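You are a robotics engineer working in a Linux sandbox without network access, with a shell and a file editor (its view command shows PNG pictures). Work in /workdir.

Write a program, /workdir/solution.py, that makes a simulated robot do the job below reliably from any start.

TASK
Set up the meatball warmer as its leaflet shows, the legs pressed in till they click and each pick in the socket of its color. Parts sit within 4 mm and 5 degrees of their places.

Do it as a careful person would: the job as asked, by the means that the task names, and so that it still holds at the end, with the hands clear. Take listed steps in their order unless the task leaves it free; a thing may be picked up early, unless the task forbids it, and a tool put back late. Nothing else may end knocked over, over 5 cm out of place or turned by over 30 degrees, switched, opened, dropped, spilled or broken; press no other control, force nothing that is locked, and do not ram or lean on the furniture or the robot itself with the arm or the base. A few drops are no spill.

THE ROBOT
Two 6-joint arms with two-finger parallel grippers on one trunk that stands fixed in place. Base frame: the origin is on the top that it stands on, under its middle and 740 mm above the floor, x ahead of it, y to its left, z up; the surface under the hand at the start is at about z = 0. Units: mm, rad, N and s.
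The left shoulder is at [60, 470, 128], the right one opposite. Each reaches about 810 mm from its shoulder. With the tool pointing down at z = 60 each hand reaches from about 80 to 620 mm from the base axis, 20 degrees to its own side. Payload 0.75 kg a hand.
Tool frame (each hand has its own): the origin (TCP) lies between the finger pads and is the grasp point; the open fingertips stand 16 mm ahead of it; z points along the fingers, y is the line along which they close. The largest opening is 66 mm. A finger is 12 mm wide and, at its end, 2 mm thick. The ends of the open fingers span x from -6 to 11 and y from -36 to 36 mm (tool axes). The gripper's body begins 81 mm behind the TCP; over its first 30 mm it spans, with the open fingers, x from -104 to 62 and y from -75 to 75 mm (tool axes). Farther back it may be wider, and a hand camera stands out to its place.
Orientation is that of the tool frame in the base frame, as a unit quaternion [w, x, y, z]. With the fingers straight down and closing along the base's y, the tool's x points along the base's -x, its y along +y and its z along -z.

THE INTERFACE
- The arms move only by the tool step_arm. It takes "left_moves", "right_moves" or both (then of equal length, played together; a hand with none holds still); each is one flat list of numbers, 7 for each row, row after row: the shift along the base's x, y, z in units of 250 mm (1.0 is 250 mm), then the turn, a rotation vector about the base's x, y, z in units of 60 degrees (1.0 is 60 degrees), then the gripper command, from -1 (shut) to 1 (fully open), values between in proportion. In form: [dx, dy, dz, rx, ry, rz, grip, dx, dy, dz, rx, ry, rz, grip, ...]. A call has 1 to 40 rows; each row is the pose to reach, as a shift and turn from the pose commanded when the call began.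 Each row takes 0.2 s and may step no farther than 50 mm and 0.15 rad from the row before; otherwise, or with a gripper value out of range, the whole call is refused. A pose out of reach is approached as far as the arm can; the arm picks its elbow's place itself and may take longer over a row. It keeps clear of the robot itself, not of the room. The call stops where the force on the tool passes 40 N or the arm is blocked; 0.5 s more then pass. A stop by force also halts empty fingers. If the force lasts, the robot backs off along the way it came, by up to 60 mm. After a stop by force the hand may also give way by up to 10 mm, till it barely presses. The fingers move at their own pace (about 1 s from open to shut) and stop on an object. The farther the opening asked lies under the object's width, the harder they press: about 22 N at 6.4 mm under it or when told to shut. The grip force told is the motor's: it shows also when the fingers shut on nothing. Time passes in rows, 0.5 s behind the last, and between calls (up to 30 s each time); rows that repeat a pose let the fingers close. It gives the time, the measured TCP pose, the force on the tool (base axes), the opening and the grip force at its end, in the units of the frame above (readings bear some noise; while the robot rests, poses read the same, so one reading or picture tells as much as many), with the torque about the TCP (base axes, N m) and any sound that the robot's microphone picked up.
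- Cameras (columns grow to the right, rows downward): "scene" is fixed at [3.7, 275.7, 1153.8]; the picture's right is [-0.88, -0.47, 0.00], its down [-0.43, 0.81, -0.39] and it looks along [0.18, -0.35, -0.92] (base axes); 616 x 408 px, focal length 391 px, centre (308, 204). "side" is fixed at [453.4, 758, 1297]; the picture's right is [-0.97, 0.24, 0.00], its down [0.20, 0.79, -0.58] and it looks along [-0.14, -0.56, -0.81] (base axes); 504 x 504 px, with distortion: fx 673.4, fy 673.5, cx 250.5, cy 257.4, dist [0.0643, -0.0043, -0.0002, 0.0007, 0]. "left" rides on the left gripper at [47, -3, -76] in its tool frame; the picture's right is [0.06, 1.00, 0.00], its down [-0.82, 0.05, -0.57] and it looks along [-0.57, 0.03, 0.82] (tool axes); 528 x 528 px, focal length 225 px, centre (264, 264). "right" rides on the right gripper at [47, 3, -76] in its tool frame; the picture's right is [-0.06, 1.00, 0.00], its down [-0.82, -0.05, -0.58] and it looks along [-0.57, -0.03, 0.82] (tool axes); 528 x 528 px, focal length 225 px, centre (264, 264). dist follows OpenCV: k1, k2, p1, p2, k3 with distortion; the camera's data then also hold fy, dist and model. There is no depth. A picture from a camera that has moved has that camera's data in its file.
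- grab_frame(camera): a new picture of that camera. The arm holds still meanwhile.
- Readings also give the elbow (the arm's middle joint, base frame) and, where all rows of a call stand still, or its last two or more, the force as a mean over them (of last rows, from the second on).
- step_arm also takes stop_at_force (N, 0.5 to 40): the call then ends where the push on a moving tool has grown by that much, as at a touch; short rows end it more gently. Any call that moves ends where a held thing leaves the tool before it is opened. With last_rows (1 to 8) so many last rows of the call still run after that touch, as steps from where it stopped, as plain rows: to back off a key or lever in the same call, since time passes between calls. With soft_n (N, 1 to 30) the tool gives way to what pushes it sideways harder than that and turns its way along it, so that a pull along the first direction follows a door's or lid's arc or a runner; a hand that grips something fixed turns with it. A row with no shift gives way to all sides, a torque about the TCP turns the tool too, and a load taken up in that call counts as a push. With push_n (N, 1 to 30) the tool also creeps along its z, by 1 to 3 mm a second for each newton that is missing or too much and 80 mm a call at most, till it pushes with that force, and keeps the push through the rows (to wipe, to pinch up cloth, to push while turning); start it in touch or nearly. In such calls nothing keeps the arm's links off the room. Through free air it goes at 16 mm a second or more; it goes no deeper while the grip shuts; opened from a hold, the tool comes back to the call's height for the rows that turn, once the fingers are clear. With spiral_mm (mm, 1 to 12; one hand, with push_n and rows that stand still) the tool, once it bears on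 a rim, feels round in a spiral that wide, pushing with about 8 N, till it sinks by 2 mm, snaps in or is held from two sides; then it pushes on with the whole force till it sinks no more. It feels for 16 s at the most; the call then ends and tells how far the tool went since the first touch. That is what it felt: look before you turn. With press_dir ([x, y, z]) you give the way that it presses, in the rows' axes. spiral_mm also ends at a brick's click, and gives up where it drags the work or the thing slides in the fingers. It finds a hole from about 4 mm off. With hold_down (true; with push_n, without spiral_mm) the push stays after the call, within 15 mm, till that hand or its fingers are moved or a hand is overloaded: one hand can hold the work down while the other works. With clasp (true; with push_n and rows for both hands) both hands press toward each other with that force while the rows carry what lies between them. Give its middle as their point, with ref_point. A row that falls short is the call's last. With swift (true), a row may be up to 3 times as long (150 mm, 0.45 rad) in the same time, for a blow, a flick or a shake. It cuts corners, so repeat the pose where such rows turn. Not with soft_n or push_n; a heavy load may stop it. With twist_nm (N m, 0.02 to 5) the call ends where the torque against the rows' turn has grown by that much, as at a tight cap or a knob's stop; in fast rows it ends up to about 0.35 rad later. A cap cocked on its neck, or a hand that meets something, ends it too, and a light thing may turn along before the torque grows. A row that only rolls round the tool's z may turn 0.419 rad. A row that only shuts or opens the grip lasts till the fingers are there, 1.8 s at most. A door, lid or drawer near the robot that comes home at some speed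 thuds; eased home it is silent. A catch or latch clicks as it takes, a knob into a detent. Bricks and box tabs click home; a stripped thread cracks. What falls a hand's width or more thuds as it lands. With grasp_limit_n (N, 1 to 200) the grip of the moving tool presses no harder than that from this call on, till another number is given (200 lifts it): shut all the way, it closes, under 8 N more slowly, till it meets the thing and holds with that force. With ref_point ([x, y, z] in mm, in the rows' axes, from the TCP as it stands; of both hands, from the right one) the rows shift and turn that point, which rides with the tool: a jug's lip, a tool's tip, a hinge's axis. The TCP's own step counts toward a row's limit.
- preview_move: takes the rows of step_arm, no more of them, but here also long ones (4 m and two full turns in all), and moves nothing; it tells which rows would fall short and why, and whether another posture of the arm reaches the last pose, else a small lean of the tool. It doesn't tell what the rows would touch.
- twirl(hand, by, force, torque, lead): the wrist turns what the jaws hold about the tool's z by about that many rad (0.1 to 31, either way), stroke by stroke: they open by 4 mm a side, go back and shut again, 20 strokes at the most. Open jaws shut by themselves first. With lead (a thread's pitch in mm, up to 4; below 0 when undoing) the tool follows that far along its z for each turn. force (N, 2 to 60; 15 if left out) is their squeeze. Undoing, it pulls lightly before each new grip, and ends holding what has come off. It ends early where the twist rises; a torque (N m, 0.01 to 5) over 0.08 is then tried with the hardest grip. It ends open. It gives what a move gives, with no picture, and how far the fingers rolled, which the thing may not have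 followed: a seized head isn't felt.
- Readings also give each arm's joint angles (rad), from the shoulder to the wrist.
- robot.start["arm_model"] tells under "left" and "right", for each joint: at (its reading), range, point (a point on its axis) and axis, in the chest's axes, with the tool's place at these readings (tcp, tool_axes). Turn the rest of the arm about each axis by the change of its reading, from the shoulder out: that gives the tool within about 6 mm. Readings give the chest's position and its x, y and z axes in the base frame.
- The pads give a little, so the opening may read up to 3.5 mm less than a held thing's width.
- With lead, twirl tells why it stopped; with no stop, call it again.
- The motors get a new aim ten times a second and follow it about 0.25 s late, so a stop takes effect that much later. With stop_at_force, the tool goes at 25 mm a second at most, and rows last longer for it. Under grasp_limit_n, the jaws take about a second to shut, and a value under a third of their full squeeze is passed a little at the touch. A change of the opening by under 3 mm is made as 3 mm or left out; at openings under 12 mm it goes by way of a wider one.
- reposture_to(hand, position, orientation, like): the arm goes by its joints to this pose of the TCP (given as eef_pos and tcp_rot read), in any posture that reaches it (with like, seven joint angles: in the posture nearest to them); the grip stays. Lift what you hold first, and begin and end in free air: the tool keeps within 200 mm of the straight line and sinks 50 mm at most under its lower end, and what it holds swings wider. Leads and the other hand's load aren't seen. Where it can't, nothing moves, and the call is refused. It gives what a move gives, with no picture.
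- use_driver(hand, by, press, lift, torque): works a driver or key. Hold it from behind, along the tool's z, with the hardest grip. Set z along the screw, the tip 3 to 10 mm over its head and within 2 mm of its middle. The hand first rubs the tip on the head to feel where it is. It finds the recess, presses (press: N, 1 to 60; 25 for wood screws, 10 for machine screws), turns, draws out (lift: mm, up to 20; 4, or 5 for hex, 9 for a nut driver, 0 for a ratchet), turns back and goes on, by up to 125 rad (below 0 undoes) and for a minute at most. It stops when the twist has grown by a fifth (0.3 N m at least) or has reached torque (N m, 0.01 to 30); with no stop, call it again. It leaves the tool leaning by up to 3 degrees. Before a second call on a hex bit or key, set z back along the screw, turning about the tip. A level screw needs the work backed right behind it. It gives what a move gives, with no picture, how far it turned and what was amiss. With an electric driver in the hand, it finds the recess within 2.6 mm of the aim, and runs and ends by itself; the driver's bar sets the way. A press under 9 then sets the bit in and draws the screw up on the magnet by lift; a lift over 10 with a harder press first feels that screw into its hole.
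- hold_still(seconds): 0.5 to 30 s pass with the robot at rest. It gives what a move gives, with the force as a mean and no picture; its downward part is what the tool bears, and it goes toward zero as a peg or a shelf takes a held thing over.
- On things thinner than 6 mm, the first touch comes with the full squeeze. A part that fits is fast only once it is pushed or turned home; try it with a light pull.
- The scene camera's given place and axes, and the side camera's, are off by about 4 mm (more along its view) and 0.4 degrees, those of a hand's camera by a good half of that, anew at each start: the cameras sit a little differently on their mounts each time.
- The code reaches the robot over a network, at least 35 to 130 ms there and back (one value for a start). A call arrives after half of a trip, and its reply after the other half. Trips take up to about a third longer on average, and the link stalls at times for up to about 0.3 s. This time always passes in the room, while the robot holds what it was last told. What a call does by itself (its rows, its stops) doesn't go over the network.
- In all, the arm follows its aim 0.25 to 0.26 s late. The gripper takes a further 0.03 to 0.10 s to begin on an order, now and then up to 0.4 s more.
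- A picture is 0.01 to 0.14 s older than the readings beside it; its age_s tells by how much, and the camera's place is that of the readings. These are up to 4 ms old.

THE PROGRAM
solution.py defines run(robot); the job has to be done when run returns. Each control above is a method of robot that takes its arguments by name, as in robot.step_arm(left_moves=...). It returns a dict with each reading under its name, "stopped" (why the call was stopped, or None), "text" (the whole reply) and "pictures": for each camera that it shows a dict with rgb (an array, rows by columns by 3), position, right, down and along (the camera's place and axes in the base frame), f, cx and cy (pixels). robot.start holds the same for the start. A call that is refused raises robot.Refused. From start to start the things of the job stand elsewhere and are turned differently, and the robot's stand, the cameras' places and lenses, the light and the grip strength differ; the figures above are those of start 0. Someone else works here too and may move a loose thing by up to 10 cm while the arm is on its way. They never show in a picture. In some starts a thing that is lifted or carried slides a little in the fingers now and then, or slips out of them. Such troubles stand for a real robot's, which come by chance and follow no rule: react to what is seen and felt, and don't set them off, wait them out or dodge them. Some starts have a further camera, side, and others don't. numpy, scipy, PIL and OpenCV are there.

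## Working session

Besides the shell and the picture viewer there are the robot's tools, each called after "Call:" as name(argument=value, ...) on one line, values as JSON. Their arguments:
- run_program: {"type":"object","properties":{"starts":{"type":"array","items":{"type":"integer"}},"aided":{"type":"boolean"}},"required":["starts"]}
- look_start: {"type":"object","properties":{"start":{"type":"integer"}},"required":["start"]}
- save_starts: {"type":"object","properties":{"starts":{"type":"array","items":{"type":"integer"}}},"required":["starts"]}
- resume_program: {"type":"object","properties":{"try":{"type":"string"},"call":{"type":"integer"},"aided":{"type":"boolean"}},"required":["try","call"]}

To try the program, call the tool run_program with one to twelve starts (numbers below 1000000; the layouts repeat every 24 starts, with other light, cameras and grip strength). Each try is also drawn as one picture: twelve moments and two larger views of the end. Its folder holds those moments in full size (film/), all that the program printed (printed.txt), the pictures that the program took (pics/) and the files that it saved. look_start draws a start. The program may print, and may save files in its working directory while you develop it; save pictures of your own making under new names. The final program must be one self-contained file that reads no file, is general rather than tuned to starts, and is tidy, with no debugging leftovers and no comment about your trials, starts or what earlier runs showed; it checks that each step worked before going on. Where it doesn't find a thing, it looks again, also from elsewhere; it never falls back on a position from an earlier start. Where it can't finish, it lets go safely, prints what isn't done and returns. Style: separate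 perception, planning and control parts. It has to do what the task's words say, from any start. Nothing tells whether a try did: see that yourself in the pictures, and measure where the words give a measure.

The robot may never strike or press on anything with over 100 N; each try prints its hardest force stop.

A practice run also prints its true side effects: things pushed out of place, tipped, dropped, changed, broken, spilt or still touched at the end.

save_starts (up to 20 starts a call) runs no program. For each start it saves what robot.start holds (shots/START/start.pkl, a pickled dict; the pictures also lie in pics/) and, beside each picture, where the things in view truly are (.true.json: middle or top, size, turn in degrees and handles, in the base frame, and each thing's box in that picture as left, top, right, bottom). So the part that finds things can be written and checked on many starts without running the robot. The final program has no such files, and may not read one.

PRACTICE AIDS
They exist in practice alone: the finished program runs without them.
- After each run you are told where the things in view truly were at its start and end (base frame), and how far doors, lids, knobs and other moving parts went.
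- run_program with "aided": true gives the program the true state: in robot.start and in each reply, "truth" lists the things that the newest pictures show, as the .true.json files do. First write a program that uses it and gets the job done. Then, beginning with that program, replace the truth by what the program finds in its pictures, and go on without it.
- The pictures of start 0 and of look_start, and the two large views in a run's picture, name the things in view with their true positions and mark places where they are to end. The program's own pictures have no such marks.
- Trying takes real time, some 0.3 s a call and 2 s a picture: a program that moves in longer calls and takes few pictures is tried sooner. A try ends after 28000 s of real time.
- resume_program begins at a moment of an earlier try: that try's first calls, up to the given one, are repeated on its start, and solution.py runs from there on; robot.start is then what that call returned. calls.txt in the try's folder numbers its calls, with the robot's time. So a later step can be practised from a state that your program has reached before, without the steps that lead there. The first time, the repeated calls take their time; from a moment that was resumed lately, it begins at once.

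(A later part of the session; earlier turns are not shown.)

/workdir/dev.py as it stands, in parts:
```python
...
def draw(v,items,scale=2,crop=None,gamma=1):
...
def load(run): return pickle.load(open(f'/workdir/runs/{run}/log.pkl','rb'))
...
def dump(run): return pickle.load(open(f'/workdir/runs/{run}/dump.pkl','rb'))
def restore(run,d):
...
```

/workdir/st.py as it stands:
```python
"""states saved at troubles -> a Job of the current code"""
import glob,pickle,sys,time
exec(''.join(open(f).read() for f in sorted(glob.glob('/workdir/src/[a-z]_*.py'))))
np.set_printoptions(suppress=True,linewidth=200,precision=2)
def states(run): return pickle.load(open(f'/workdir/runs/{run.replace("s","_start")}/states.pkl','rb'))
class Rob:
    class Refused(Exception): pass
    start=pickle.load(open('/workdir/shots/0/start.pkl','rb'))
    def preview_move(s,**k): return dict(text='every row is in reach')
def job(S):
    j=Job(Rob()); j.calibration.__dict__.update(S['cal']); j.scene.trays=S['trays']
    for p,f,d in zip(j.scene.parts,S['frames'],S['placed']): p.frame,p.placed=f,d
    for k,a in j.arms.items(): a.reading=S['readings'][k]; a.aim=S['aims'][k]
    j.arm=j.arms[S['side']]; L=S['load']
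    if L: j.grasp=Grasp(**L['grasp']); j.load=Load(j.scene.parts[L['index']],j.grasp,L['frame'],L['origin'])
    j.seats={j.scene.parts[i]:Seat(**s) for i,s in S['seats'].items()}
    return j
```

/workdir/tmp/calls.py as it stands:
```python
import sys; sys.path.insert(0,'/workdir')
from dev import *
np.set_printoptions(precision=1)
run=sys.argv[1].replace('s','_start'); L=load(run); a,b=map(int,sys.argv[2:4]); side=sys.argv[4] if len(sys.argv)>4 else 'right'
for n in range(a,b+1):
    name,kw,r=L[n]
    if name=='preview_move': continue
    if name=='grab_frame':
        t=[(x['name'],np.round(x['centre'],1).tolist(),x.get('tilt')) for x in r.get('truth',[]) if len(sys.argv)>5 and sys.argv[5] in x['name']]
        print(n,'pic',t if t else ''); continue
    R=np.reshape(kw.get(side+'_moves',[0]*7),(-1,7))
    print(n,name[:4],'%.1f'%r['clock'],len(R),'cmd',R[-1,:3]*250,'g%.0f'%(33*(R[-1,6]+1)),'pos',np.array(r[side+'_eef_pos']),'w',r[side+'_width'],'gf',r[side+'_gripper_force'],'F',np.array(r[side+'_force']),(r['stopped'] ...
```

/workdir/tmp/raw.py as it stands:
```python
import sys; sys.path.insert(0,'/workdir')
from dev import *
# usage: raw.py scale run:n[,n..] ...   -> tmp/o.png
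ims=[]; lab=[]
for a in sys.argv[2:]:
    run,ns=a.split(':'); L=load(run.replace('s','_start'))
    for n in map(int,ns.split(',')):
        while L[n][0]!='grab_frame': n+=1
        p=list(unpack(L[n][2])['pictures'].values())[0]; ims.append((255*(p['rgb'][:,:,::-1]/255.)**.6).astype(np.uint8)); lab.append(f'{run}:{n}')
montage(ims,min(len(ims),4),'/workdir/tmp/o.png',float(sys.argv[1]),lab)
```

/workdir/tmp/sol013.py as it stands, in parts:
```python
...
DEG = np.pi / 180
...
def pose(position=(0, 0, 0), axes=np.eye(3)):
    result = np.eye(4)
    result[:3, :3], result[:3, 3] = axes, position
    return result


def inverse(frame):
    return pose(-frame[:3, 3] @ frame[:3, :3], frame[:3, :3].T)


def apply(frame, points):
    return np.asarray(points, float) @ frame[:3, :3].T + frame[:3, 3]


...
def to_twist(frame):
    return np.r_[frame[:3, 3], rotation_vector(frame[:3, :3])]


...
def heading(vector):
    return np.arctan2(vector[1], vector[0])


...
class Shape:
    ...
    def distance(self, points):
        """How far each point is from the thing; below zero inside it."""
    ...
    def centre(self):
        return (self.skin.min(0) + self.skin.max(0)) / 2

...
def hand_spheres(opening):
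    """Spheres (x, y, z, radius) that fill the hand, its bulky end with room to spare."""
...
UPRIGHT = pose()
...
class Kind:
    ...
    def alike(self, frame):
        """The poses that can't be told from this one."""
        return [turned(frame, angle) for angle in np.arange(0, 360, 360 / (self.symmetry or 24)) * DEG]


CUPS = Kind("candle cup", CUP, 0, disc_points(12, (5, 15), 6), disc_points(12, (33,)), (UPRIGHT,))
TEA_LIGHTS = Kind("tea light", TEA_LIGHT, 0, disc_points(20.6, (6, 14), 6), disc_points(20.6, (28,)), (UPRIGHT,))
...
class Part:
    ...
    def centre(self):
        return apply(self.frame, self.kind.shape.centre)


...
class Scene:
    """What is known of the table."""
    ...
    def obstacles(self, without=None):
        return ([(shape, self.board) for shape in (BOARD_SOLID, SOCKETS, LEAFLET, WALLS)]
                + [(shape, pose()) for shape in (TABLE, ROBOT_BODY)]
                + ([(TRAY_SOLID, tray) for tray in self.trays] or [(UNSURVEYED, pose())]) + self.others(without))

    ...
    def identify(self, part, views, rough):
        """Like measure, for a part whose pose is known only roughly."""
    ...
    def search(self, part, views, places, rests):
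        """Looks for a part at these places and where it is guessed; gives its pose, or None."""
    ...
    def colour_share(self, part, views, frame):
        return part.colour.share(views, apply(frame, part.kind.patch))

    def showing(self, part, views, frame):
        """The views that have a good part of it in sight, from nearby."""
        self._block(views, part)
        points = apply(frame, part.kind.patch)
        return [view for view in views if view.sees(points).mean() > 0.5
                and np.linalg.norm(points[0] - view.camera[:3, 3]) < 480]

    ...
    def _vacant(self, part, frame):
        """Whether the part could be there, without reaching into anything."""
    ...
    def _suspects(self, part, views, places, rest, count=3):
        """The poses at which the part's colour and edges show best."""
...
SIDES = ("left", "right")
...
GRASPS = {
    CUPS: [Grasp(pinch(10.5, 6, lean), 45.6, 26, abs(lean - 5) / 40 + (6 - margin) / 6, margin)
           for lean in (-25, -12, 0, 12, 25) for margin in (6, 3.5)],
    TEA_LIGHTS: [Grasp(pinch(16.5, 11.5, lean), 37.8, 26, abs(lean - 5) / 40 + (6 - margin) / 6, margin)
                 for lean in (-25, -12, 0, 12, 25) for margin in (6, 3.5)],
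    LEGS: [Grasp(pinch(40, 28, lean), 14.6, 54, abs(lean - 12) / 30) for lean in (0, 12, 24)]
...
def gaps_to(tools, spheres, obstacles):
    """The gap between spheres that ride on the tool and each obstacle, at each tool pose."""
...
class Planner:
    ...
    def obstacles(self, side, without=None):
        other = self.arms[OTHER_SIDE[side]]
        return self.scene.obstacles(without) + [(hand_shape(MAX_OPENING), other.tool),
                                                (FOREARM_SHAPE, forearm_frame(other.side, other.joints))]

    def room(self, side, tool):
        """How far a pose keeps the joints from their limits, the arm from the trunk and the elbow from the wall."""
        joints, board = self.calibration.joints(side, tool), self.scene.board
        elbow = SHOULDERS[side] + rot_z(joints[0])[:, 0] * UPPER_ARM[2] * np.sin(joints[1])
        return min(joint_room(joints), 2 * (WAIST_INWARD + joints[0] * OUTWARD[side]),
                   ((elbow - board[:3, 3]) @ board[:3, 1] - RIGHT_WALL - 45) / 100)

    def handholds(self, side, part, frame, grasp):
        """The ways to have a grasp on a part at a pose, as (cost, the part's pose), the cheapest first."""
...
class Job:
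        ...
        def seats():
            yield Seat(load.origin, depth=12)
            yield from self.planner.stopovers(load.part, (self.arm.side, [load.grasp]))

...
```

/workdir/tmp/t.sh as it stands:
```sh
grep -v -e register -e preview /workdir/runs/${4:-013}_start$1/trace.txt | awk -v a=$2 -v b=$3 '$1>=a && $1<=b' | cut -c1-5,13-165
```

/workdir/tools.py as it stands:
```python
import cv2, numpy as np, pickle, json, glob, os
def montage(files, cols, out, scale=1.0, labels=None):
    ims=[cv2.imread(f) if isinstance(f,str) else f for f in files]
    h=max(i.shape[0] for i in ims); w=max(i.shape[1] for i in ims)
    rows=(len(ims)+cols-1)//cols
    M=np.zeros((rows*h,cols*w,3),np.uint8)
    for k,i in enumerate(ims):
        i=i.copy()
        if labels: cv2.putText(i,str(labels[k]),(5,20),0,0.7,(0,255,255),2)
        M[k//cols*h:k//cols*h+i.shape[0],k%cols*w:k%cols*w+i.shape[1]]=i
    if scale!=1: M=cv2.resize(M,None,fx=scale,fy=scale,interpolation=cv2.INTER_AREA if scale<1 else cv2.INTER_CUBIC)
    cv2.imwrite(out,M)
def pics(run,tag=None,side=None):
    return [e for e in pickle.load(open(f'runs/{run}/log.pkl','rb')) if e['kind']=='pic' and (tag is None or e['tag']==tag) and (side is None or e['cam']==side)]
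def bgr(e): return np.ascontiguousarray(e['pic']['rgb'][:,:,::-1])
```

```bash
cd /workdir && cat > tmp/pv.py <<'E'
import sys; sys.path.insert(0,'/workdir')
from dev import *
import re
for s in '12 13 15 16 18 19 20 5'.split():
    L=load('013_start'+s)
    for n,(name,kw,r) in enumerate(L):
        if name not in('preview_move','step_arm') or 'refused' in r: continue
        R=np.reshape(list(kw.values())[0],(-1,7))[:,3:6]*60*DEG; w=np.nonzero(np.linalg.norm(np.diff(R,axis=0),axis=1)>3)[0]
        bad='short' in r['text'] or 'out of reach' in r['text']
        if len(w) or bad: print(s,n,name[:4],len(R),'wrap at',w+2,(re.search(r'(would fall short|out of reach).*',r['text']).group(0)[:150] if bad else 'ok'))
E
OMP_NUM_THREADS=1 python3 tmp/pv.py | head -70
```

```text
12 572 prev 14 wrap at [11] would fall short: row 11, 12, 13, 14 (row 11: joint 6 at its end (1 is at the shoulder); short by 2.0 mm and 2.321 rad; another posture of the arm rea
12 573 prev 16 wrap at [13] would fall short: row 13, 14, 15, 16 (row 13: the arm is stretched; short by 7.0 mm and 3.334 rad; another posture of the arm reaches the last pose)
12 574 prev 16 wrap at [13] would fall short: row 13, 14, 15, 16 (row 13: joint 6 at its end (1 is at the shoulder); short by 4.0 mm and 2.286 rad; another posture of the arm rea
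12 841 prev 14 wrap at [14] would fall short: row 14 (row 14: joint 6 at its end (1 is at the shoulder); short by 3.0 mm and 1.763 rad; another posture of the arm reaches the las
12 842 prev 19 wrap at [17] would fall short: row 17, 18, 19 (row 17: joint 6 at its end (1 is at the shoulder); short by 2.0 mm and 1.937 rad; another posture of the arm reaches
12 843 prev 14 wrap at [14] would fall short: row 14 (row 14: joint 6 at its end (1 is at the shoulder); short by 2.0 mm and 1.78 rad; another posture of the arm reaches the last
13 549 prev 15 wrap at [14] would fall short: row 14, 15 (row 14: joint 6 at its end (1 is at the shoulder); short by 4.0 mm and 2.234 rad; another posture of the arm reaches the
13 550 prev 18 wrap at [15] would fall short: row 15, 16, 17, 18 (row 15: the arm is stretched; short by 8.0 mm and 2.81 rad; another posture of the arm reaches the last pose)
13 551 prev 15 wrap at [14] would fall short: row 14, 15 (row 14: joint 6 at its end (1 is at the shoulder); short by 5.0 mm and 2.217 rad; another posture of the arm reaches the
13 731 prev 19 wrap at [18] would fall short: row 18, 19 (row 18: joint 6 at its end (1 is at the shoulder); short by 5.0 mm and 1.309 rad; another posture of the arm reaches the
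13 732 prev 17 wrap at [16] would fall short: row 16, 17 (row 16: joint 6 at its end (1 is at the shoulder); short by 7.0 mm and 1.309 rad; another posture of the arm reaches the
13 733 prev 20 wrap at [19] would fall short: row 19, 20 (row 19: joint 6 at its end (1 is at the shoulder); short by 3.0 mm and 1.309 rad; another posture of the arm reaches the
16 735 prev 13 wrap at [11] would fall short: row 11, 12, 13 (row 11: the arm is stretched; short by 5.0 mm and 4.049 rad; another posture of the arm reaches the last pose)
16 736 prev 14 wrap at [12] would fall short: row 12, 13, 14 (row 12: the arm is stretched; short by 4.0 mm and 4.259 rad; another posture of the arm reaches the last pose)
16 737 prev 15 wrap at [13] would fall short: row 13, 14, 15 (row 13: the arm is stretched; short by 11.0 mm and 4.555 rad; another posture of the arm reaches the last pose)
16 839 prev 14 wrap at [14] would fall short: row 14 (row 14: joint 6 at its end (1 is at the shoulder); short by 3.0 mm and 1.641 rad; another posture of the arm reaches the las
16 840 prev 18 wrap at [16] would fall short: row 16, 17, 18 (row 16: joint 6 at its end (1 is at the shoulder); short by 2.0 mm and 1.868 rad; another posture of the arm reaches
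16 841 prev 14 wrap at [14] would fall short: row 14 (row 14: joint 6 at its end (1 is at the shoulder); short by 3.0 mm and 1.641 rad; another posture of the arm reaches the las
18 440 prev 12 wrap at [] would fall short: row 12 (row 12: the arm would meet the robot's body; short by 25.0 mm and 0.0 rad; no clear posture reaches the last pose from here;
18 740 prev 13 wrap at [11] would fall short: row 11, 12, 13 (row 11: joint 6 at its end (1 is at the shoulder); short by 2.0 mm and 2.531 rad; another posture of the arm reaches
18 741 prev 14 wrap at [12] would fall short: row 12, 13, 14 (row 12: joint 6 at its end (1 is at the shoulder); short by 2.0 mm and 2.531 rad; another posture of the arm reaches
18 742 prev 15 wrap at [13] would fall short: row 13, 14, 15 (row 13: joint 6 at its end (1 is at the shoulder); short by 1.0 mm and 2.513 rad; another posture of the arm reaches
19 106 step 3 wrap at [] out of reach, approached as far as the arm can: row 3 (row 3: the arm would meet the robot's body; short by 3.0 mm and 0.0 rad)
19 117 prev 5 wrap at [] would fall short: row 5 (row 5: the arm would meet the robot's body; short by 3.0 mm and 0.0 rad; no clear posture reaches the last pose from here; it
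19 130 prev 16 wrap at [13] would fall short: row 13, 14, 15, 16 (row 13: joint 6 at its end (1 is at the shoulder); short by 28.0 mm and 2.827 rad; another posture of the arm re
19 131 prev 17 wrap at [13] would fall short: row 13, 14, 15, 16, 17 (row 13: joint 6 at its end (1 is at the shoulder); short by 22.0 mm and 2.845 rad; another posture of the ar
19 132 prev 16 wrap at [13] would fall short: row 13, 14, 15, 16 (row 13: joint 6 at its end (1 is at the shoulder); short by 27.0 mm and 2.862 rad; another posture of the arm re
19 133 prev 15 wrap at [13] would fall short: row 13, 14, 15 (row 13: joint 6 at its end (1 is at the shoulder); short by 24.0 mm and 2.985 rad; another posture of the arm reache
19 134 prev 19 wrap at [16] would fall short: row 16, 17, 18, 19 (row 16: joint 6 at its end (1 is at the shoulder); short by 21.0 mm and 3.019 rad; another posture of the arm re
19 135 prev 16 wrap at [13] would fall short: row 13, 14, 15, 16 (row 13: joint 6 at its end (1 is at the shoulder); short by 21.0 mm and 3.037 rad; another posture of the arm re
19 136 prev 17 wrap at [12] would fall short: row 12, 13, 14, 15, 16, 17 (row 12: joint 6 at its end (1 is at the shoulder); short by 28.0 mm and 2.793 rad; another posture of th
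19 137 prev 18 wrap at [13] would fall short: row 13, 14, 15, 16, 17, 18 (row 13: joint 6 at its end (1 is at the shoulder); short by 25.0 mm and 2.723 rad; another posture of th
19 138 prev 18 wrap at [13] would fall short: row 13, 14, 15, 16, 17, 18 (row 13: joint 6 at its end (1 is at the shoulder); short by 23.0 mm and 2.81 rad; another posture of the
20 99 prev 6 wrap at [] would fall short: row 5, 6 (row 5: the arm would meet the robot's body; short by 6.0 mm and 0.14 rad; no clear posture reaches the last pose from here
20 100 prev 5 wrap at [] would fall short: row 5 (row 5: the arm would meet the robot's body; short by 16.0 mm and 0.0 rad; no clear posture reaches the last pose from here; i
20 101 prev 7 wrap at [] would fall short: row 5, 6, 7 (row 5: the arm would meet the robot's body; short by 8.0 mm and 0.227 rad; no clear posture reaches the last pose from 
20 102 prev 2 wrap at [] would fall short: row 2 (row 2: the arm would meet the robot's body; short by 11.0 mm and 0.0 rad; no clear posture reaches the last pose from here; i
20 109 prev 6 wrap at [] would fall short: row 5, 6 (row 5: the arm would meet the robot's body; short by 5.0 mm and 0.122 rad; no clear posture reaches the last pose from her
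20 110 prev 7 wrap at [] would fall short: row 5, 6, 7 (row 5: the arm would meet the robot's body; short by 7.0 mm and 0.209 rad; no clear posture reaches the last pose from 
5 99 prev 6 wrap at [] would fall short: row 6 (row 6: the arm would meet the robot's body; short by 26.0 mm and 0.035 rad; no clear posture reaches the last pose from here;
5 100 prev 10 wrap at [] would fall short: row 8, 9, 10 (row 8: the arm would meet the robot's body; short by 17.0 mm and 0.0 rad; no clear posture reaches the last pose from 
5 101 prev 11 wrap at [] would fall short: row 9, 10, 11 (row 9: the arm would meet the robot's body; short by 16.0 mm and 0.0 rad; no clear posture reaches the last pose from
```

```bash
cd /workdir && bash tmp/t.sh 5 92 140 | grep -v "measure\|colour" | cut -c1-150; echo; bash tmp/t.sh 20 92 140 | grep -v "measure\|colour"| cut -c1-150; echo;  bash tmp/t.sh 19 92 160 | grep -v "measure\|colour"| cut -c1-150; python3 tmp/calls.py 013s5 103 113 right cup | cut -c1-200; cat tmp/a.txt tmp/b.txt | cut -c1-200
```

```text
  92 found pot[416. 373.  44.] lid[299. 202.  30.] ring[246. 352.  14.] cup[ 138. -361.    8.] light[ 458. -463.   22.] cup[ 298. -478.   18.] light[ 
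  98 LOCATED candle cup right [-193.8 -311.6    2. ] tilt [17.  2.] yaw 2.17
  98   plan right 3.48 grasp 4 to [340.6 -23.8  21. ] [0. 0. 1.] q [ 0.7 -0.2  2.6  0.2  1.   0.2]
 103     travel option 3
 108     home_in 3 [ 0.3 -0.2  3.4] [ 0.1 -0.1 -0. ]
 111 TROUBLE in grab the fingers missed the candle cup
 111 TROUBLE in advance the fingers missed the candle cup
 114   RECOVERED 3
 127   SEARCH candle cup 2 (array([ 132.3, -297.5,    6.5]), array([-0., -0.,  1.]))
 133 LOCATED candle cup right [-199.  -248.    -1.1] tilt [-0.4  0.4] yaw -5.45
 133   plan right 3.52 grasp 6 to [340.6 -23.8  21. ] [0. 0. 1.] q [ 1.1 -0.4  2.8  0.1  0.6 -0.5]
 140     home_in 3 [-0.1 -0.1  2.5] [ 0.2 -0.1 -0.3]

  92 found pot[433. 372.  42.] lid[317. 184.  28.] ring[230. 384.  11.] cup[ 151. -346.    7.] light[ 454. -460.   20.] cup[ 322. -439.   17.] light[ 
  98 LOCATED candle cup right [-194.2 -296.8    2.3] tilt [0.6 1. ] yaw 0.20
  98   plan right 3.37 grasp 4 to [352.3 -21.   21. ] [0. 0. 1.] q [ 0.9 -0.4  2.7  0.   0.9  0.6]
 102 TROUBLE in travel the right arm finds no way
 102 TROUBLE in grab the right arm finds no way
 102 TROUBLE in advance the right arm finds no way
 102   RECOVERED 0
 108 LOCATED candle cup right [-195.  -296.7    2.3] tilt [4.1 1.3] yaw -0.13
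 108   plan right 3.34 grasp 4 to [352.3 -21.   21. ] [0. 0. 1.] q [ 0.9 -0.4  2.7  0.1  0.9  0.5]
 112     travel option 2
 117     home_in 3 [0.4 0.4 2.2] [ 0.1 -0.3 -0.2]
 120   GRABBED candle cup width 43.40 in hand [-0.3 -0.  -0.2 -0.  -0.2  0.1]
 122     load [-1.4 -0.1 -0.   0.5 -2.3  0.1] width 43.40 q [ 0.9 -0.4  2.7  0.1  1.  -0.2]
 125     load [-1.3 -0.2  0.   0.7 -2.7  0.1] width 43.40 q [ 1.   0.7  1.  -0.   1.5 -0.9]
 128     home_in 3 [-0.  -0.2  1. ] [ 0. -0.  0.]
 131     lower True 3 [0.4 0.6 1.1] F [2.3 4.3 7.3]
 134   PUT

  92 found pot[439. 413.  45.] lid[299. 233.  30.] ring[254. 429.  14.] cup[ 232. -442.   13.] light[ 439. -430.   20.] cup[ 301. -392.   16.] light[ 
  98 LOCATED candle cup right [ -96.4 -437.5    7.9] tilt [  1.3 -18.1] yaw 2.98
  98   plan right 3.41 grasp 6 to [336.6  24.7  21. ] [0. 0. 1.] q [-0.4 -0.2  2.6  0.5  1.  -2.4]
 105     home_in 3 [-0.2  0.6  2.5] [0.  0.1 0.1]
 106 step_arm right hand out of reach, approached as far as the arm can: row 3 (row 3: the arm would meet the robot's body; short by 3.0 mm and 0.0 ra
 106 TROUBLE in grab the right arm was stopped (out of reach)
 106 TROUBLE in advance the right arm was stopped (out of reach)
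 109   RECOVERED 3
 116 LOCATED candle cup right [ -96.2 -437.3    7.3] tilt [  1.1 -19.8] yaw 92.21
 116   plan right 3.43 grasp 6 to [336.6  24.7  21. ] [0. 0. 1.] q [-0.4 -0.2  2.6  0.6  1.  -2.4]
 119     travel option 1
 124     home_in 3 [-0.1  0.3  1.9] [-0.3 -0.1 -0.2]
 127   GRABBED candle cup width 44.70 in hand [-0.2  0.1 -0.4  0.2  0.  -0.1]
 129     load [-0.5  0.1 -0.1 -0.3 -0.4 -0. ] width 44.70 q [-0.  -0.3  2.6  0.2  1.   1.9]
 141     travel option 3
 142     load [-0.4  0.1 -0.1 -0.5 -0.6  0. ] width 44.70 q [ 1.1  0.7  1.1 -0.   1.1  0. ]
 145     home_in 3 [-0.2 -0.2  1.2] [-0.1  0.2 -0.1]
 147     lower True 2 [0.1 0.2 0.5] F [ -4.9 -10.8   2.3]
 150   PUT
 157 LOCATED candle cup right [ 8.5 27.3 21. ] tilt [0.3 0.5] yaw 58.57
 157 DONE candle cup 0.21
103 step 151.5 15 cmd [  2.9 -37.9 -47.7] g66 pos [ 150.6 -361.4   46.7] w 66.0 gf 0.0 F [-0.4  0.1  5.3] 
104 pic [('candle cup', [141.0, -361.0, 7.0], 0), ('candle cup', [301.0, -478.0, 17.0], 0)]
105 step 153.5 1 cmd [0. 0. 0.] g58 pos [ 150.4 -361.4   45.8] w 58.1 gf 0.1 F [3.4 2.6 1.9] 
106 step 154.9 4 cmd [  0.1   2.4 -11.3] g58 pos [ 151.8 -359.    35.4] w 58.1 gf 0.1 F [0.2 0.6 5.9] 
107 step 155.9 2 cmd [-1.5  1.2 -3.8] g58 pos [ 150.9 -357.4   31.9] w 58.1 gf 0.1 F [ 0.8 -0.2  4.8] 
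108 step 156.7 1 cmd [ 0.  -0.9 -1.8] g58 pos [ 150.4 -358.1   31. ] w 58.1 gf 0.0 F [-0.5  0.4  5.3] 
109 step 157.9 3 cmd [-0.9  1.  -7.6] g58 pos [ 149.3 -357.3   22.9] w 58.1 gf 0.0 F [0.5 0.6 4. ] 
110 step 158.8 1 cmd [ 0.6 -0.2 -2.3] g58 pos [ 148.8 -357.4   20.5] w 58.1 gf 0.0 F [0.8 0.9 5.2] 
111 step 160.4 1 cmd [0. 0. 0.] g0 pos [ 148.4 -357.9   19.9] w 0.0 gf 19.1 F [-0.8 -0.7  3.9] 
112 step 161.2 1 cmd [1.3 1.  1.2] g0 pos [ 148.8 -358.3   19.9] w 0.0 gf 19.6 F [ 0.4  0.8 -1.8] 
113 step 162.6 1 cmd [0. 0. 0.] g58 pos [ 148.9 -358.2   20. ] w 57.5 gf 0.0 F [-0.7 -0.3 -1.2] 
013_start12 [(675, 'travel: the left arm')]
013_start13 [(551, 'travel: the left arm'), (733, 'travel: the left arm'), (772, 'travel: the left arm'), (773, 'travel: the left arm'), (773, 'travel: the left arm'), (773, 'travel: the left arm'), (
```

```bash
cd /workdir && cat > tmp/dbg.py <<'E'
import sys; sys.path.insert(0,'/workdir')
from dev import *
run='013_start15'; D=[d for d in dump(run) if d['doubt']=='search'] if 0 else [d for d in dump(run) if isinstance(d['doubt'],str)]
print([(d['n'],d['part'],len(d['views'])) for d in D])
d=[d for d in D if d['n']==283][0]; sc,p,V=restore(run,d)
print(d['prior'], [q for q in V[0].truth if 'light' in q['name']])
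for rest in p.kind.rests:
  for f in sc._suspects(p,V,Scene.PLACES,rest):
    g,m=sc.identify(p,V,f); print(f[:3,3],g[:3,3],g[:3,2],m,sc._vacant(p,g),len(sc.showing(p,V,g)),sc.colour_share(p,V,g))
    pts=apply(g,np.r_[p.kind.patch,p.kind.shape.skin]); print([round((s.distance(apply(inverse(o),pts))<-6).mean(),2) for s,o in sc.obstacles(p)])
print(sc.trays[1][:3,3],heading(sc.trays[1][:,0])/DEG)
E
OMP_NUM_THREADS=1 python3 tmp/dbg.py; cat tmp/a.txt tmp/b.txt | cut -c1-200; ps aux | grep replay | head -3
```

```text
[(92, 'tea light', 7), (245, 'tea light', 12), (283, 'tea light', 24), (319, 'tea light', 12), (357, 'tea light', 24), (393, 'tea light', 12), (431, 'tea light', 24), (467, 'tea light', 12), (505, 'tea light', 24), (541, 'tea light', 12), (579, 'tea light', 24), (615, 'tea light', 12), (653, 'tea light', 24), (689, 'tea light', 12), (727, 'tea light', 24)]
[] [{'name': 'tea light', 'centre': [402.0, -486.0, 18.0], 'size': [38.0, 38.0, 21.0], 'yaw': 85.0, 'tilt': 32, 'foot_top_z': [-1.0, 38.0]}, {'name': 'tea light', 'centre': [342.0, -24.0, 36.0], 'size': [38.0, 38.0, 21.0], 'yaw': 86.0, 'tilt': 0, 'foot_top_z': [25.0, 46.0]}]
[522. 132.   0.] [511.05 137.09  -2.51] [0.12 0.15 0.98] 0.2737557901857999 True 9 0.5974842767295597
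[np.float64(0.0), np.float64(0.0), np.float64(0.0), np.float64(0.0), np.float64(0.04), np.float64(0.0), np.float64(0.0), np.float64(0.0), np.float64(0.0), np.float64(0.0), np.float64(0.0), np.float64(0.0), np.float64(0.0), np.float64(0.0), np.float64(0.0), np.float64(0.0), np.float64(0.0), np.float64(0.0), np.float64(0.0), np.float64(0.0), np.float64(0.0), np.float64(0.0), np.float64(0.0)]
[518.  88.   0.] [517.5   85.29   8.53] [ 0.69 -0.18  0.7 ] 0.39058610019388906 False 6 0.3103448275862069
[np.float64(0.0), np.float64(0.0), np.float64(0.17), np.float64(0.0), np.float64(0.0), np.float64(0.0), np.float64(0.0), np.float64(0.0), np.float64(0.0), np.float64(0.0), np.float64(0.0), np.float64(0.0), np.float64(0.0), np.float64(0.0), np.float64(0.0), np.float64(0.0), np.float64(0.0), np.float64(0.0), np.float64(0.0), np.float64(0.0), np.float64(0.0), np.float64(0.0), np.float64(0.0)]
[522. 104.   0.] [506.62 109.2  -10.78] [0.46 0.06 0.88] 0.28356728432676764 False 8 0.4868421052631579
[np.float64(0.0), np.float64(0.0), np.float64(0.0), np.float64(0.0), np.float64(0.28), np.float64(0.0), np.float64(0.0), np.float64(0.0), np.float64(0.0), np.float64(0.0), np.float64(0.0), np.float64(0.0), np.float64(0.0), np.float64(0.0), np.float64(0.0), np.float64(0.0), np.float64(0.0), np.float64(0.0), np.float64(0.0), np.float64(0.0), np.float64(0.0), np.float64(0.0), np.float64(0.0)]
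[ 342.5  -351.14    0.1 ] -0.5890429714454776
013_start12 [(675, 'travel: the left arm')]
013_start13 [(551, 'travel: the left arm'), (733, 'travel: the left arm'), (772, 'travel: the left arm'), (773, 'travel: the left arm'), (773, 'travel: the left arm'), (773, 'travel: the left arm'), (
Not done, as not in place: orange pick, white pick.
013_start19 [(867, 'travel: the right ar'), (867, 'travel: the right ar'), (869, 'travel: the left arm'), (869, 'travel: the left arm'), (869, 'travel: the left arm'), (869, 'travel: the left arm'), (
agent     5831  0.0  0.0   4320  2684 ?        S    18:05   0:00 grep replay
```

```bash
cd /workdir && cat > tmp/dbg.py <<'E'
import sys; sys.path.insert(0,'/workdir')
from dev import *
run='013_start15'; D=[d for d in dump(run) if isinstance(d['doubt'],str)]
for n in (92,245):
  d=[d for d in D if d['n']==n][0]; sc,p,V=restore(run,d)
  for f in sc._suspects(p,V,Scene.PLACES,UPRIGHT,6):
    g,m=sc.identify(p,V,f); print(n,f[:3,3],g[:3,3],g[:3,2],'%.2f'%m,sc._vacant(p,g),len(sc.showing(p,V,g)),'%.2f'%sc.colour_share(p,V,g))
    pts=apply(g,np.r_[p.kind.patch,p.kind.shape.skin]); print([(i,round(float((s.distance(apply(inverse(o),pts))<-6).mean()),2)) for i,(s,o) in enumerate(sc.obstacles(p)) if (s.distance(apply(inverse(o),pts))<-6).any()])
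  print([(str(q),q.centre.round()) for q in sc.parts if q.frame is not None and q.kind in(CUPS,TEA_LIGHTS)])
  f=pose([402,-486,18])@pose([0,0,-10]); ims=[draw(v,[(p.kind.shape,f)],2,200,.6) for v in sc.showing(p,V,f)]
montage(ims,len(ims),'/workdir/tmp/o.png',1,['']*len(ims))
E
OMP_NUM_THREADS=1 python3 tmp/dbg.py
```

```text
92 [518.  88.   0.] [518.09  82.36   7.67] [ 0.67 -0.19  0.72] 0.56 False 1 0.21
[(2, 0.17)]
92 [518. 104.   0.] [496.18 106.61  -5.35] [ 0.6  -0.01  0.8 ] 0.52 False 1 0.05
[(4, 0.19)]
92 [514.  72.   0.] [510.76  74.77   9.55] [ 0.61 -0.    0.79] 0.50 True 1 0.77
[(2, 0.02)]
92 [518. -84.   0.] [536.55 -79.78   8.9 ] [-0.57 -0.21  0.79] 0.33 False 2 0.90
[(2, 0.28)]
92 [510.  52.   0.] [501.34  49.95  14.7 ] [ 0.67 -0.17  0.72] 0.54 True 1 0.40
[]
92 [ 398. -500.    0.] [ 396.04 -483.82    8.53] [-0.05 -0.44  0.9 ] 0.45 True 4 0.65
[]
[('candle cup', array([ 320., -455.,   19.])), ('tea light', array([ 466., -465.,   23.])), ('candle cup', array([ 130., -274.,   10.]))]
245 [518.  88.   0.] [518.25  87.87   4.71] [ 0.66 -0.    0.75] 0.40 False 3 0.78
[(2, 0.17), (4, 0.07)]
245 [522. 104.   0.] [508.78 114.37 -14.98] [0.64 0.02 0.77] 0.33 False 3 0.30
[(4, 0.43)]
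245 [514.  72.   0.] [518.31  77.8    5.73] [ 0.7  -0.14  0.7 ] 0.41 False 4 0.33
[(2, 0.19), (4, 0.07)]
245 [518. -88.   0.] [533.98 -78.57   5.62] [-0.45 -0.28  0.85] 0.31 False 4 0.93
[(2, 0.26)]
245 [514.  52.   0.] [520.87  59.81  -1.2 ] [ 0.73 -0.16  0.67] 0.45 False 4 0.08
[(2, 0.11), (4, 0.17)]
245 [ 398. -500.    0.] [ 395.43 -483.74    9.39] [-0.04 -0.43  0.9 ] 0.49 True 4 0.62
[]
[('candle cup', array([339., -25.,  28.])), ('tea light', array([340., -26.,  35.])), ('candle cup', array([338., -79.,  28.]))]
```

View /workdir/tmp/o.png

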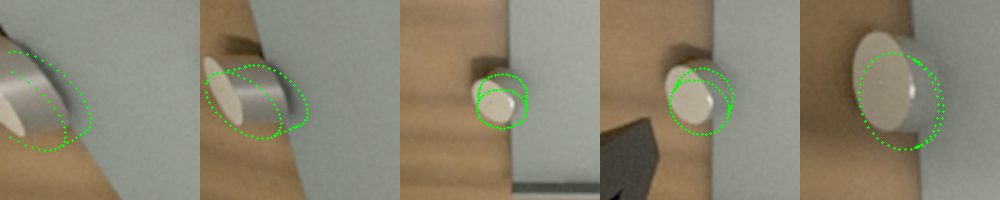

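```bash
cd /workdir && python3 - <<'E'
import json,glob,numpy as np
X=[]
for k in range(24):
    T=json.load(open(glob.glob(f'shots/{k}/pics/*scene.true.json')[0])); T=T if isinstance(T,list) else T['things']
    if k==0: print([(t['name'],t.get('centre'),t.get('size')) for t in T if not any(w in t['name'] for w in('pick','leg','cup','light'))])
    b=[t for t in T if 'board' in t['name']][0]['centre']
    for t in T:
        if any(w in t['name'] for w in('pick','leg','cup','light','lid','pot')): X.append((t['name'].split()[-1],t['centre'][0]-b[0],t['centre'][1]-b[1],t['tilt']))
for n in sorted({x[0] for x in X}):
    A=np.array([x[1:] for x in X if x[0]==n]); print(n,A.min(0),A.max(0),(A[:,2]>3).mean().round(2))
E
cat tmp/a.txt tmp/b.txt | cut -c1-400
```

```text
[('pot ring', [239.0, 340.0, 15.0], [135.0, 137.0, 9.0]), ('small pot', [434.0, 280.0, 45.0], [157.0, 116.0, 69.0]), ('pot lid', [314.0, 180.0, 31.0], [118.0, 118.0, 42.0])]
013_start12 [(675, 'travel: the left arm')]
Not done, as not in place: red pick, white pick.
013_start16 [(794, 'plan: no grasp takes'), (800, 'plan: no grasp takes'), (806, 'plan: no grasp takes'), (812, 'plan: no grasp takes'), (818, 'plan: no grasp takes'), (841, 'travel: the right ar'), (1072, 'travel: the right ar'), (1072, 'travel: the right ar'), (1074, 'travel: the left arm'), (1074, 'travel: the left arm'), (1074, 'travel: the left arm'), (1074, 'travel: the left arm')]
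013_start13 [(551, 'travel: the left arm'), (733, 'travel: the left arm'), (772, 'travel: the left arm'), (773, 'travel: the left arm'), (773, 'travel: the left arm'), (773, 'travel: the left arm'), (773, 'travel: the left arm'), (773, 'travel: the left arm'), (773, 'travel: the left arm')]
Not done, as not in place: orange pick, white pick.
013_start19 [(867, 'travel: the right ar'), (867, 'travel: the right ar'), (869, 'travel: the left arm'), (869, 'travel: the left arm'), (869, 'travel: the left arm'), (869, 'travel: the left arm'), (871, 'travel: the right ar'), (871, 'travel: the right ar'), (871, 'travel: the right ar'), (871, 'travel: the right ar'), (873, 'travel: the left arm'), (873, 'travel: the left arm')]Traceback (most recent call last):
  File "<stdin>", line 6, in <module>
IndexError: list index out of range
```

```bash
cd /workdir && python3 - <<'E'
import json,glob,numpy as np
X=[]
for k in range(24):
    T=json.load(open(glob.glob(f'shots/{k}/pics/*scene.true.json')[0])); T=T if isinstance(T,list) else T['things']
    for t in T:
        if any(w in t['name'] for w in('pick','leg','cup','light','lid','pot')): X.append((t['name'].split()[-1],t['centre'][0],t['centre'][1],t['tilt']))
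for n in sorted({x[0] for x in X}):
    A=np.array([x[1:] for x in X if x[0]==n]); print(n,len(A),A.min(0),A.max(0),(A[:,2]>3).mean().round(2))
E
cat > tmp/ng.py <<'E'
import sys; sys.path.insert(0,'/workdir')
from st import *
for run in sys.argv[1:]:
  for S in [S for S in states(run) if S['why'].startswith('plan')][:1]:
    j=job(S); P=j.planner; p=j.scene.parts[S['index']]; seat=j.seats[p]; b=inverse(j.scene.board)
    print(run,S['n'],p,'tip',apply(b@p.frame,[0,0,0]),'handle',apply(b@p.frame,[0,0,100]))
    for side in SIDES: print(side,[len(P.handholds(side,p,p.frame,g)) for g in GRASPS[p.kind]])
    for g in GRASPS[p.kind][2:]:
        for o in p.kind.alike(p.frame):
            t=o@g.tool
            if t[2,2]<-.4:
                G=gaps_to([t],hand_spheres(g.opening),j.scene.obstacles(p))[:,0]; print('  room',[round(float(P.room(s,t)),2) for s in SIDES],'gap %.1f'%G.min(),G.argmin(),t[:3,2])
E
OMP_NUM_THREADS=1 python3 tmp/ng.py 013s16 013s19
```

```text
cup 48 [ 121. -532.    0.] [ 327. -232.   27.] 0.23
leg 72 [ 199. -411.    0.] [ 219. -203.    0.] 0.0
lid 24 [295. 150.   0.] [314. 257.   0.] 0.0
light 48 [ 367. -527.    0.] [ 487. -389.   32.] 0.06
pick 144 [ 257. -374.   90.] [ 474. -271.   90.] 1.0
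pot 24 [319. 272.   0.] [449. 416.  14.] 0.08
ring 24 [116. 203.   0.] [271. 437.   9.] 0.46
013s16 794 red pick tip [-125.07  156.9     5.39] handle [-25.14 153.34   5.38]
left [0, 0, 0, 0, 0, 0, 0, 0, 0, 0]
right [0, 0, 0, 0, 0, 0, 0, 0, 0, 0]
  room [0.54, -0.25] gap -15.7 19 [-0.34  0.01 -0.94]
  room [0.35, -0.1] gap -3.6 0 [ 0.34 -0.01 -0.94]
  room [0.62, -0.25] gap -8.7 20 [-0. -0. -1.]
  room [0.61, -0.25] gap -4.1 19 [-0. -0. -1.]
  room [0.38, -0.25] gap -2.7 1 [ 0.34 -0.01 -0.94]
  room [0.56, -0.25] gap -16.2 19 [-0.34  0.01 -0.94]
  room [0.08, -0.14] gap -4.8 0 [ 0.64 -0.02 -0.77]
  room [0.35, -0.25] gap -14.5 20 [-0.64  0.02 -0.77]
013s19 949 orange pick tip [  90.58 -143.73   26.23] handle [  1.   -99.29  26.23]
left [0, 0, 0, 0, 0, 0, 0, 0, 0, 0]
right [0, 0, 0, 0, 0, 0, 0, 0, 0, 0]
  room [0.19, 0.43] gap -16.9 8 [ 0.31 -0.15 -0.94]
  room [-0.25, 0.6] gap -6.9 1 [-0.31  0.15 -0.94]
  room [-0.25, 0.66] gap -19.7 8 [ 0.  0. -1.]
  room [-0.25, 0.67] gap -20.8 8 [ 0.  0. -1.]
  room [-0.25, 0.62] gap -6.8 1 [-0.31  0.15 -0.94]
  room [0.14, 0.46] gap -16.8 8 [ 0.31 -0.15 -0.94]
  room [-0.25, 0.49] gap -5.4 1 [-0.58  0.29 -0.77]
  room [0.06, 0.17] gap -21.2 8 [ 0.58 -0.29 -0.77]
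```

```bash
cd /workdir && cat > tmp/lm.py <<'E'
import sys; sys.path.insert(0,'/workdir')
from dev import *
from collections import defaultdict
M=defaultdict(list); J=defaultdict(list)
for run in sorted(glob.glob('/workdir/runs/%s_*'%sys.argv[1])):
    run=run.split('/')[-1]; D=[d for d in dump(run) if d['pivot'] is not None and not isinstance(d['doubt'],str)]
    for a,b in zip(D[::2],D[1::2]):
        assert a['n']==b['n']; k=a['part'].split()[-1]; M[k].append(a['merit'])
        if b['merit']>a['merit']+.04: t=to_twist(inverse(a['views'][0]['tool'])@b['frame']@inverse(a['frame'])@a['views'][0]['tool']); J[k].append('%s:%d %.2f>%.2f %s'%(run[9:],a['n'],a['merit'],b['merit'],(t[3:]/DEG).round()))
for k in M: print(k,len(M[k]),np.percentile(M[k],[0,5,25,50,95]),J[k])
E
OMP_NUM_THREADS=1 python3 tmp/lm.py 013; python3 tmp/raw.py 0.75 013s20:501,505 013s19:949 013s16:794
```

```text
cup 32 [0.48 0.52 0.6  0.64 0.76] []
light 30 [0.46 0.52 0.6  0.69 0.84] []
leg 42 [0.56 0.58 0.62 0.65 0.7 ] ['18:393 0.62>0.67 [ 0. -1. -0.]']
ring 19 [0.26 0.51 0.58 0.65 0.72] ['18:452 0.58>0.65 [0. 0. 2.]']
pot 14 [0.43 0.44 0.48 0.54 0.62] ['13:621 0.43>0.49 [-1. -0.  0.]', '18:496 0.58>0.63 [-0.  0.  0.]', '20:836 0.48>0.52 [-0. -0. -0.]']
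lid 14 [0.71 0.72 0.74 0.75 0.8 ] []
pick 159 [0.42 0.47 0.56 0.6  0.71] ['12:675 0.55>0.60 [-1. -0. -1.]', '12:679 0.58>0.65 [-1.  2. -1.]', '12:840 0.59>0.65 [  1. -10.   0.]', '12:931 0.47>0.51 [0. 2. 0.]', '13:928 0.63>0.68 [-1. -1. -0.]', '16:761 0.46>0.53 [ 0. 14. -0.]', '16:1098 0.59>0.64 [  1. -15.   0.]', '16:1102 0.42>0.58 [-0. 12.  1.]', '18:921 0.57>0.63 [-0. -1. -0.]', '18:1427 0.49>0.55 [0. 4. 0.]', '18:1430 0.43>0.54 [ 1. -5.  0.]', '18:1441 0.50>0.59 [-0.  7. -0.]', '18:1483 0.49>0.54 [-1.  5. -0.]', '18:1486 0.45>0.53 [ 2. -9. -0.]', '18:1517 0.52>0.59 [-0.  2. -0.]', '19:685 0.60>0.73 [ 2. -0. -1.]', '19:897 0.63>0.73 [ -0. -10.  -1.]', '19:997 0.65>0.69 [-0.  1. -0.]', '20:1079 0.65>0.69 [ 0. -4. -0.]', '5:806 0.48>0.52 [0. 3. 0.]', '5:809 0.52>0.57 [ 1. -0.  1.]', '5:1495 0.63>0.69 [-1.  2. -0.]', '5:1499 0.52>0.57 [ 0. -1.  0.]']
```

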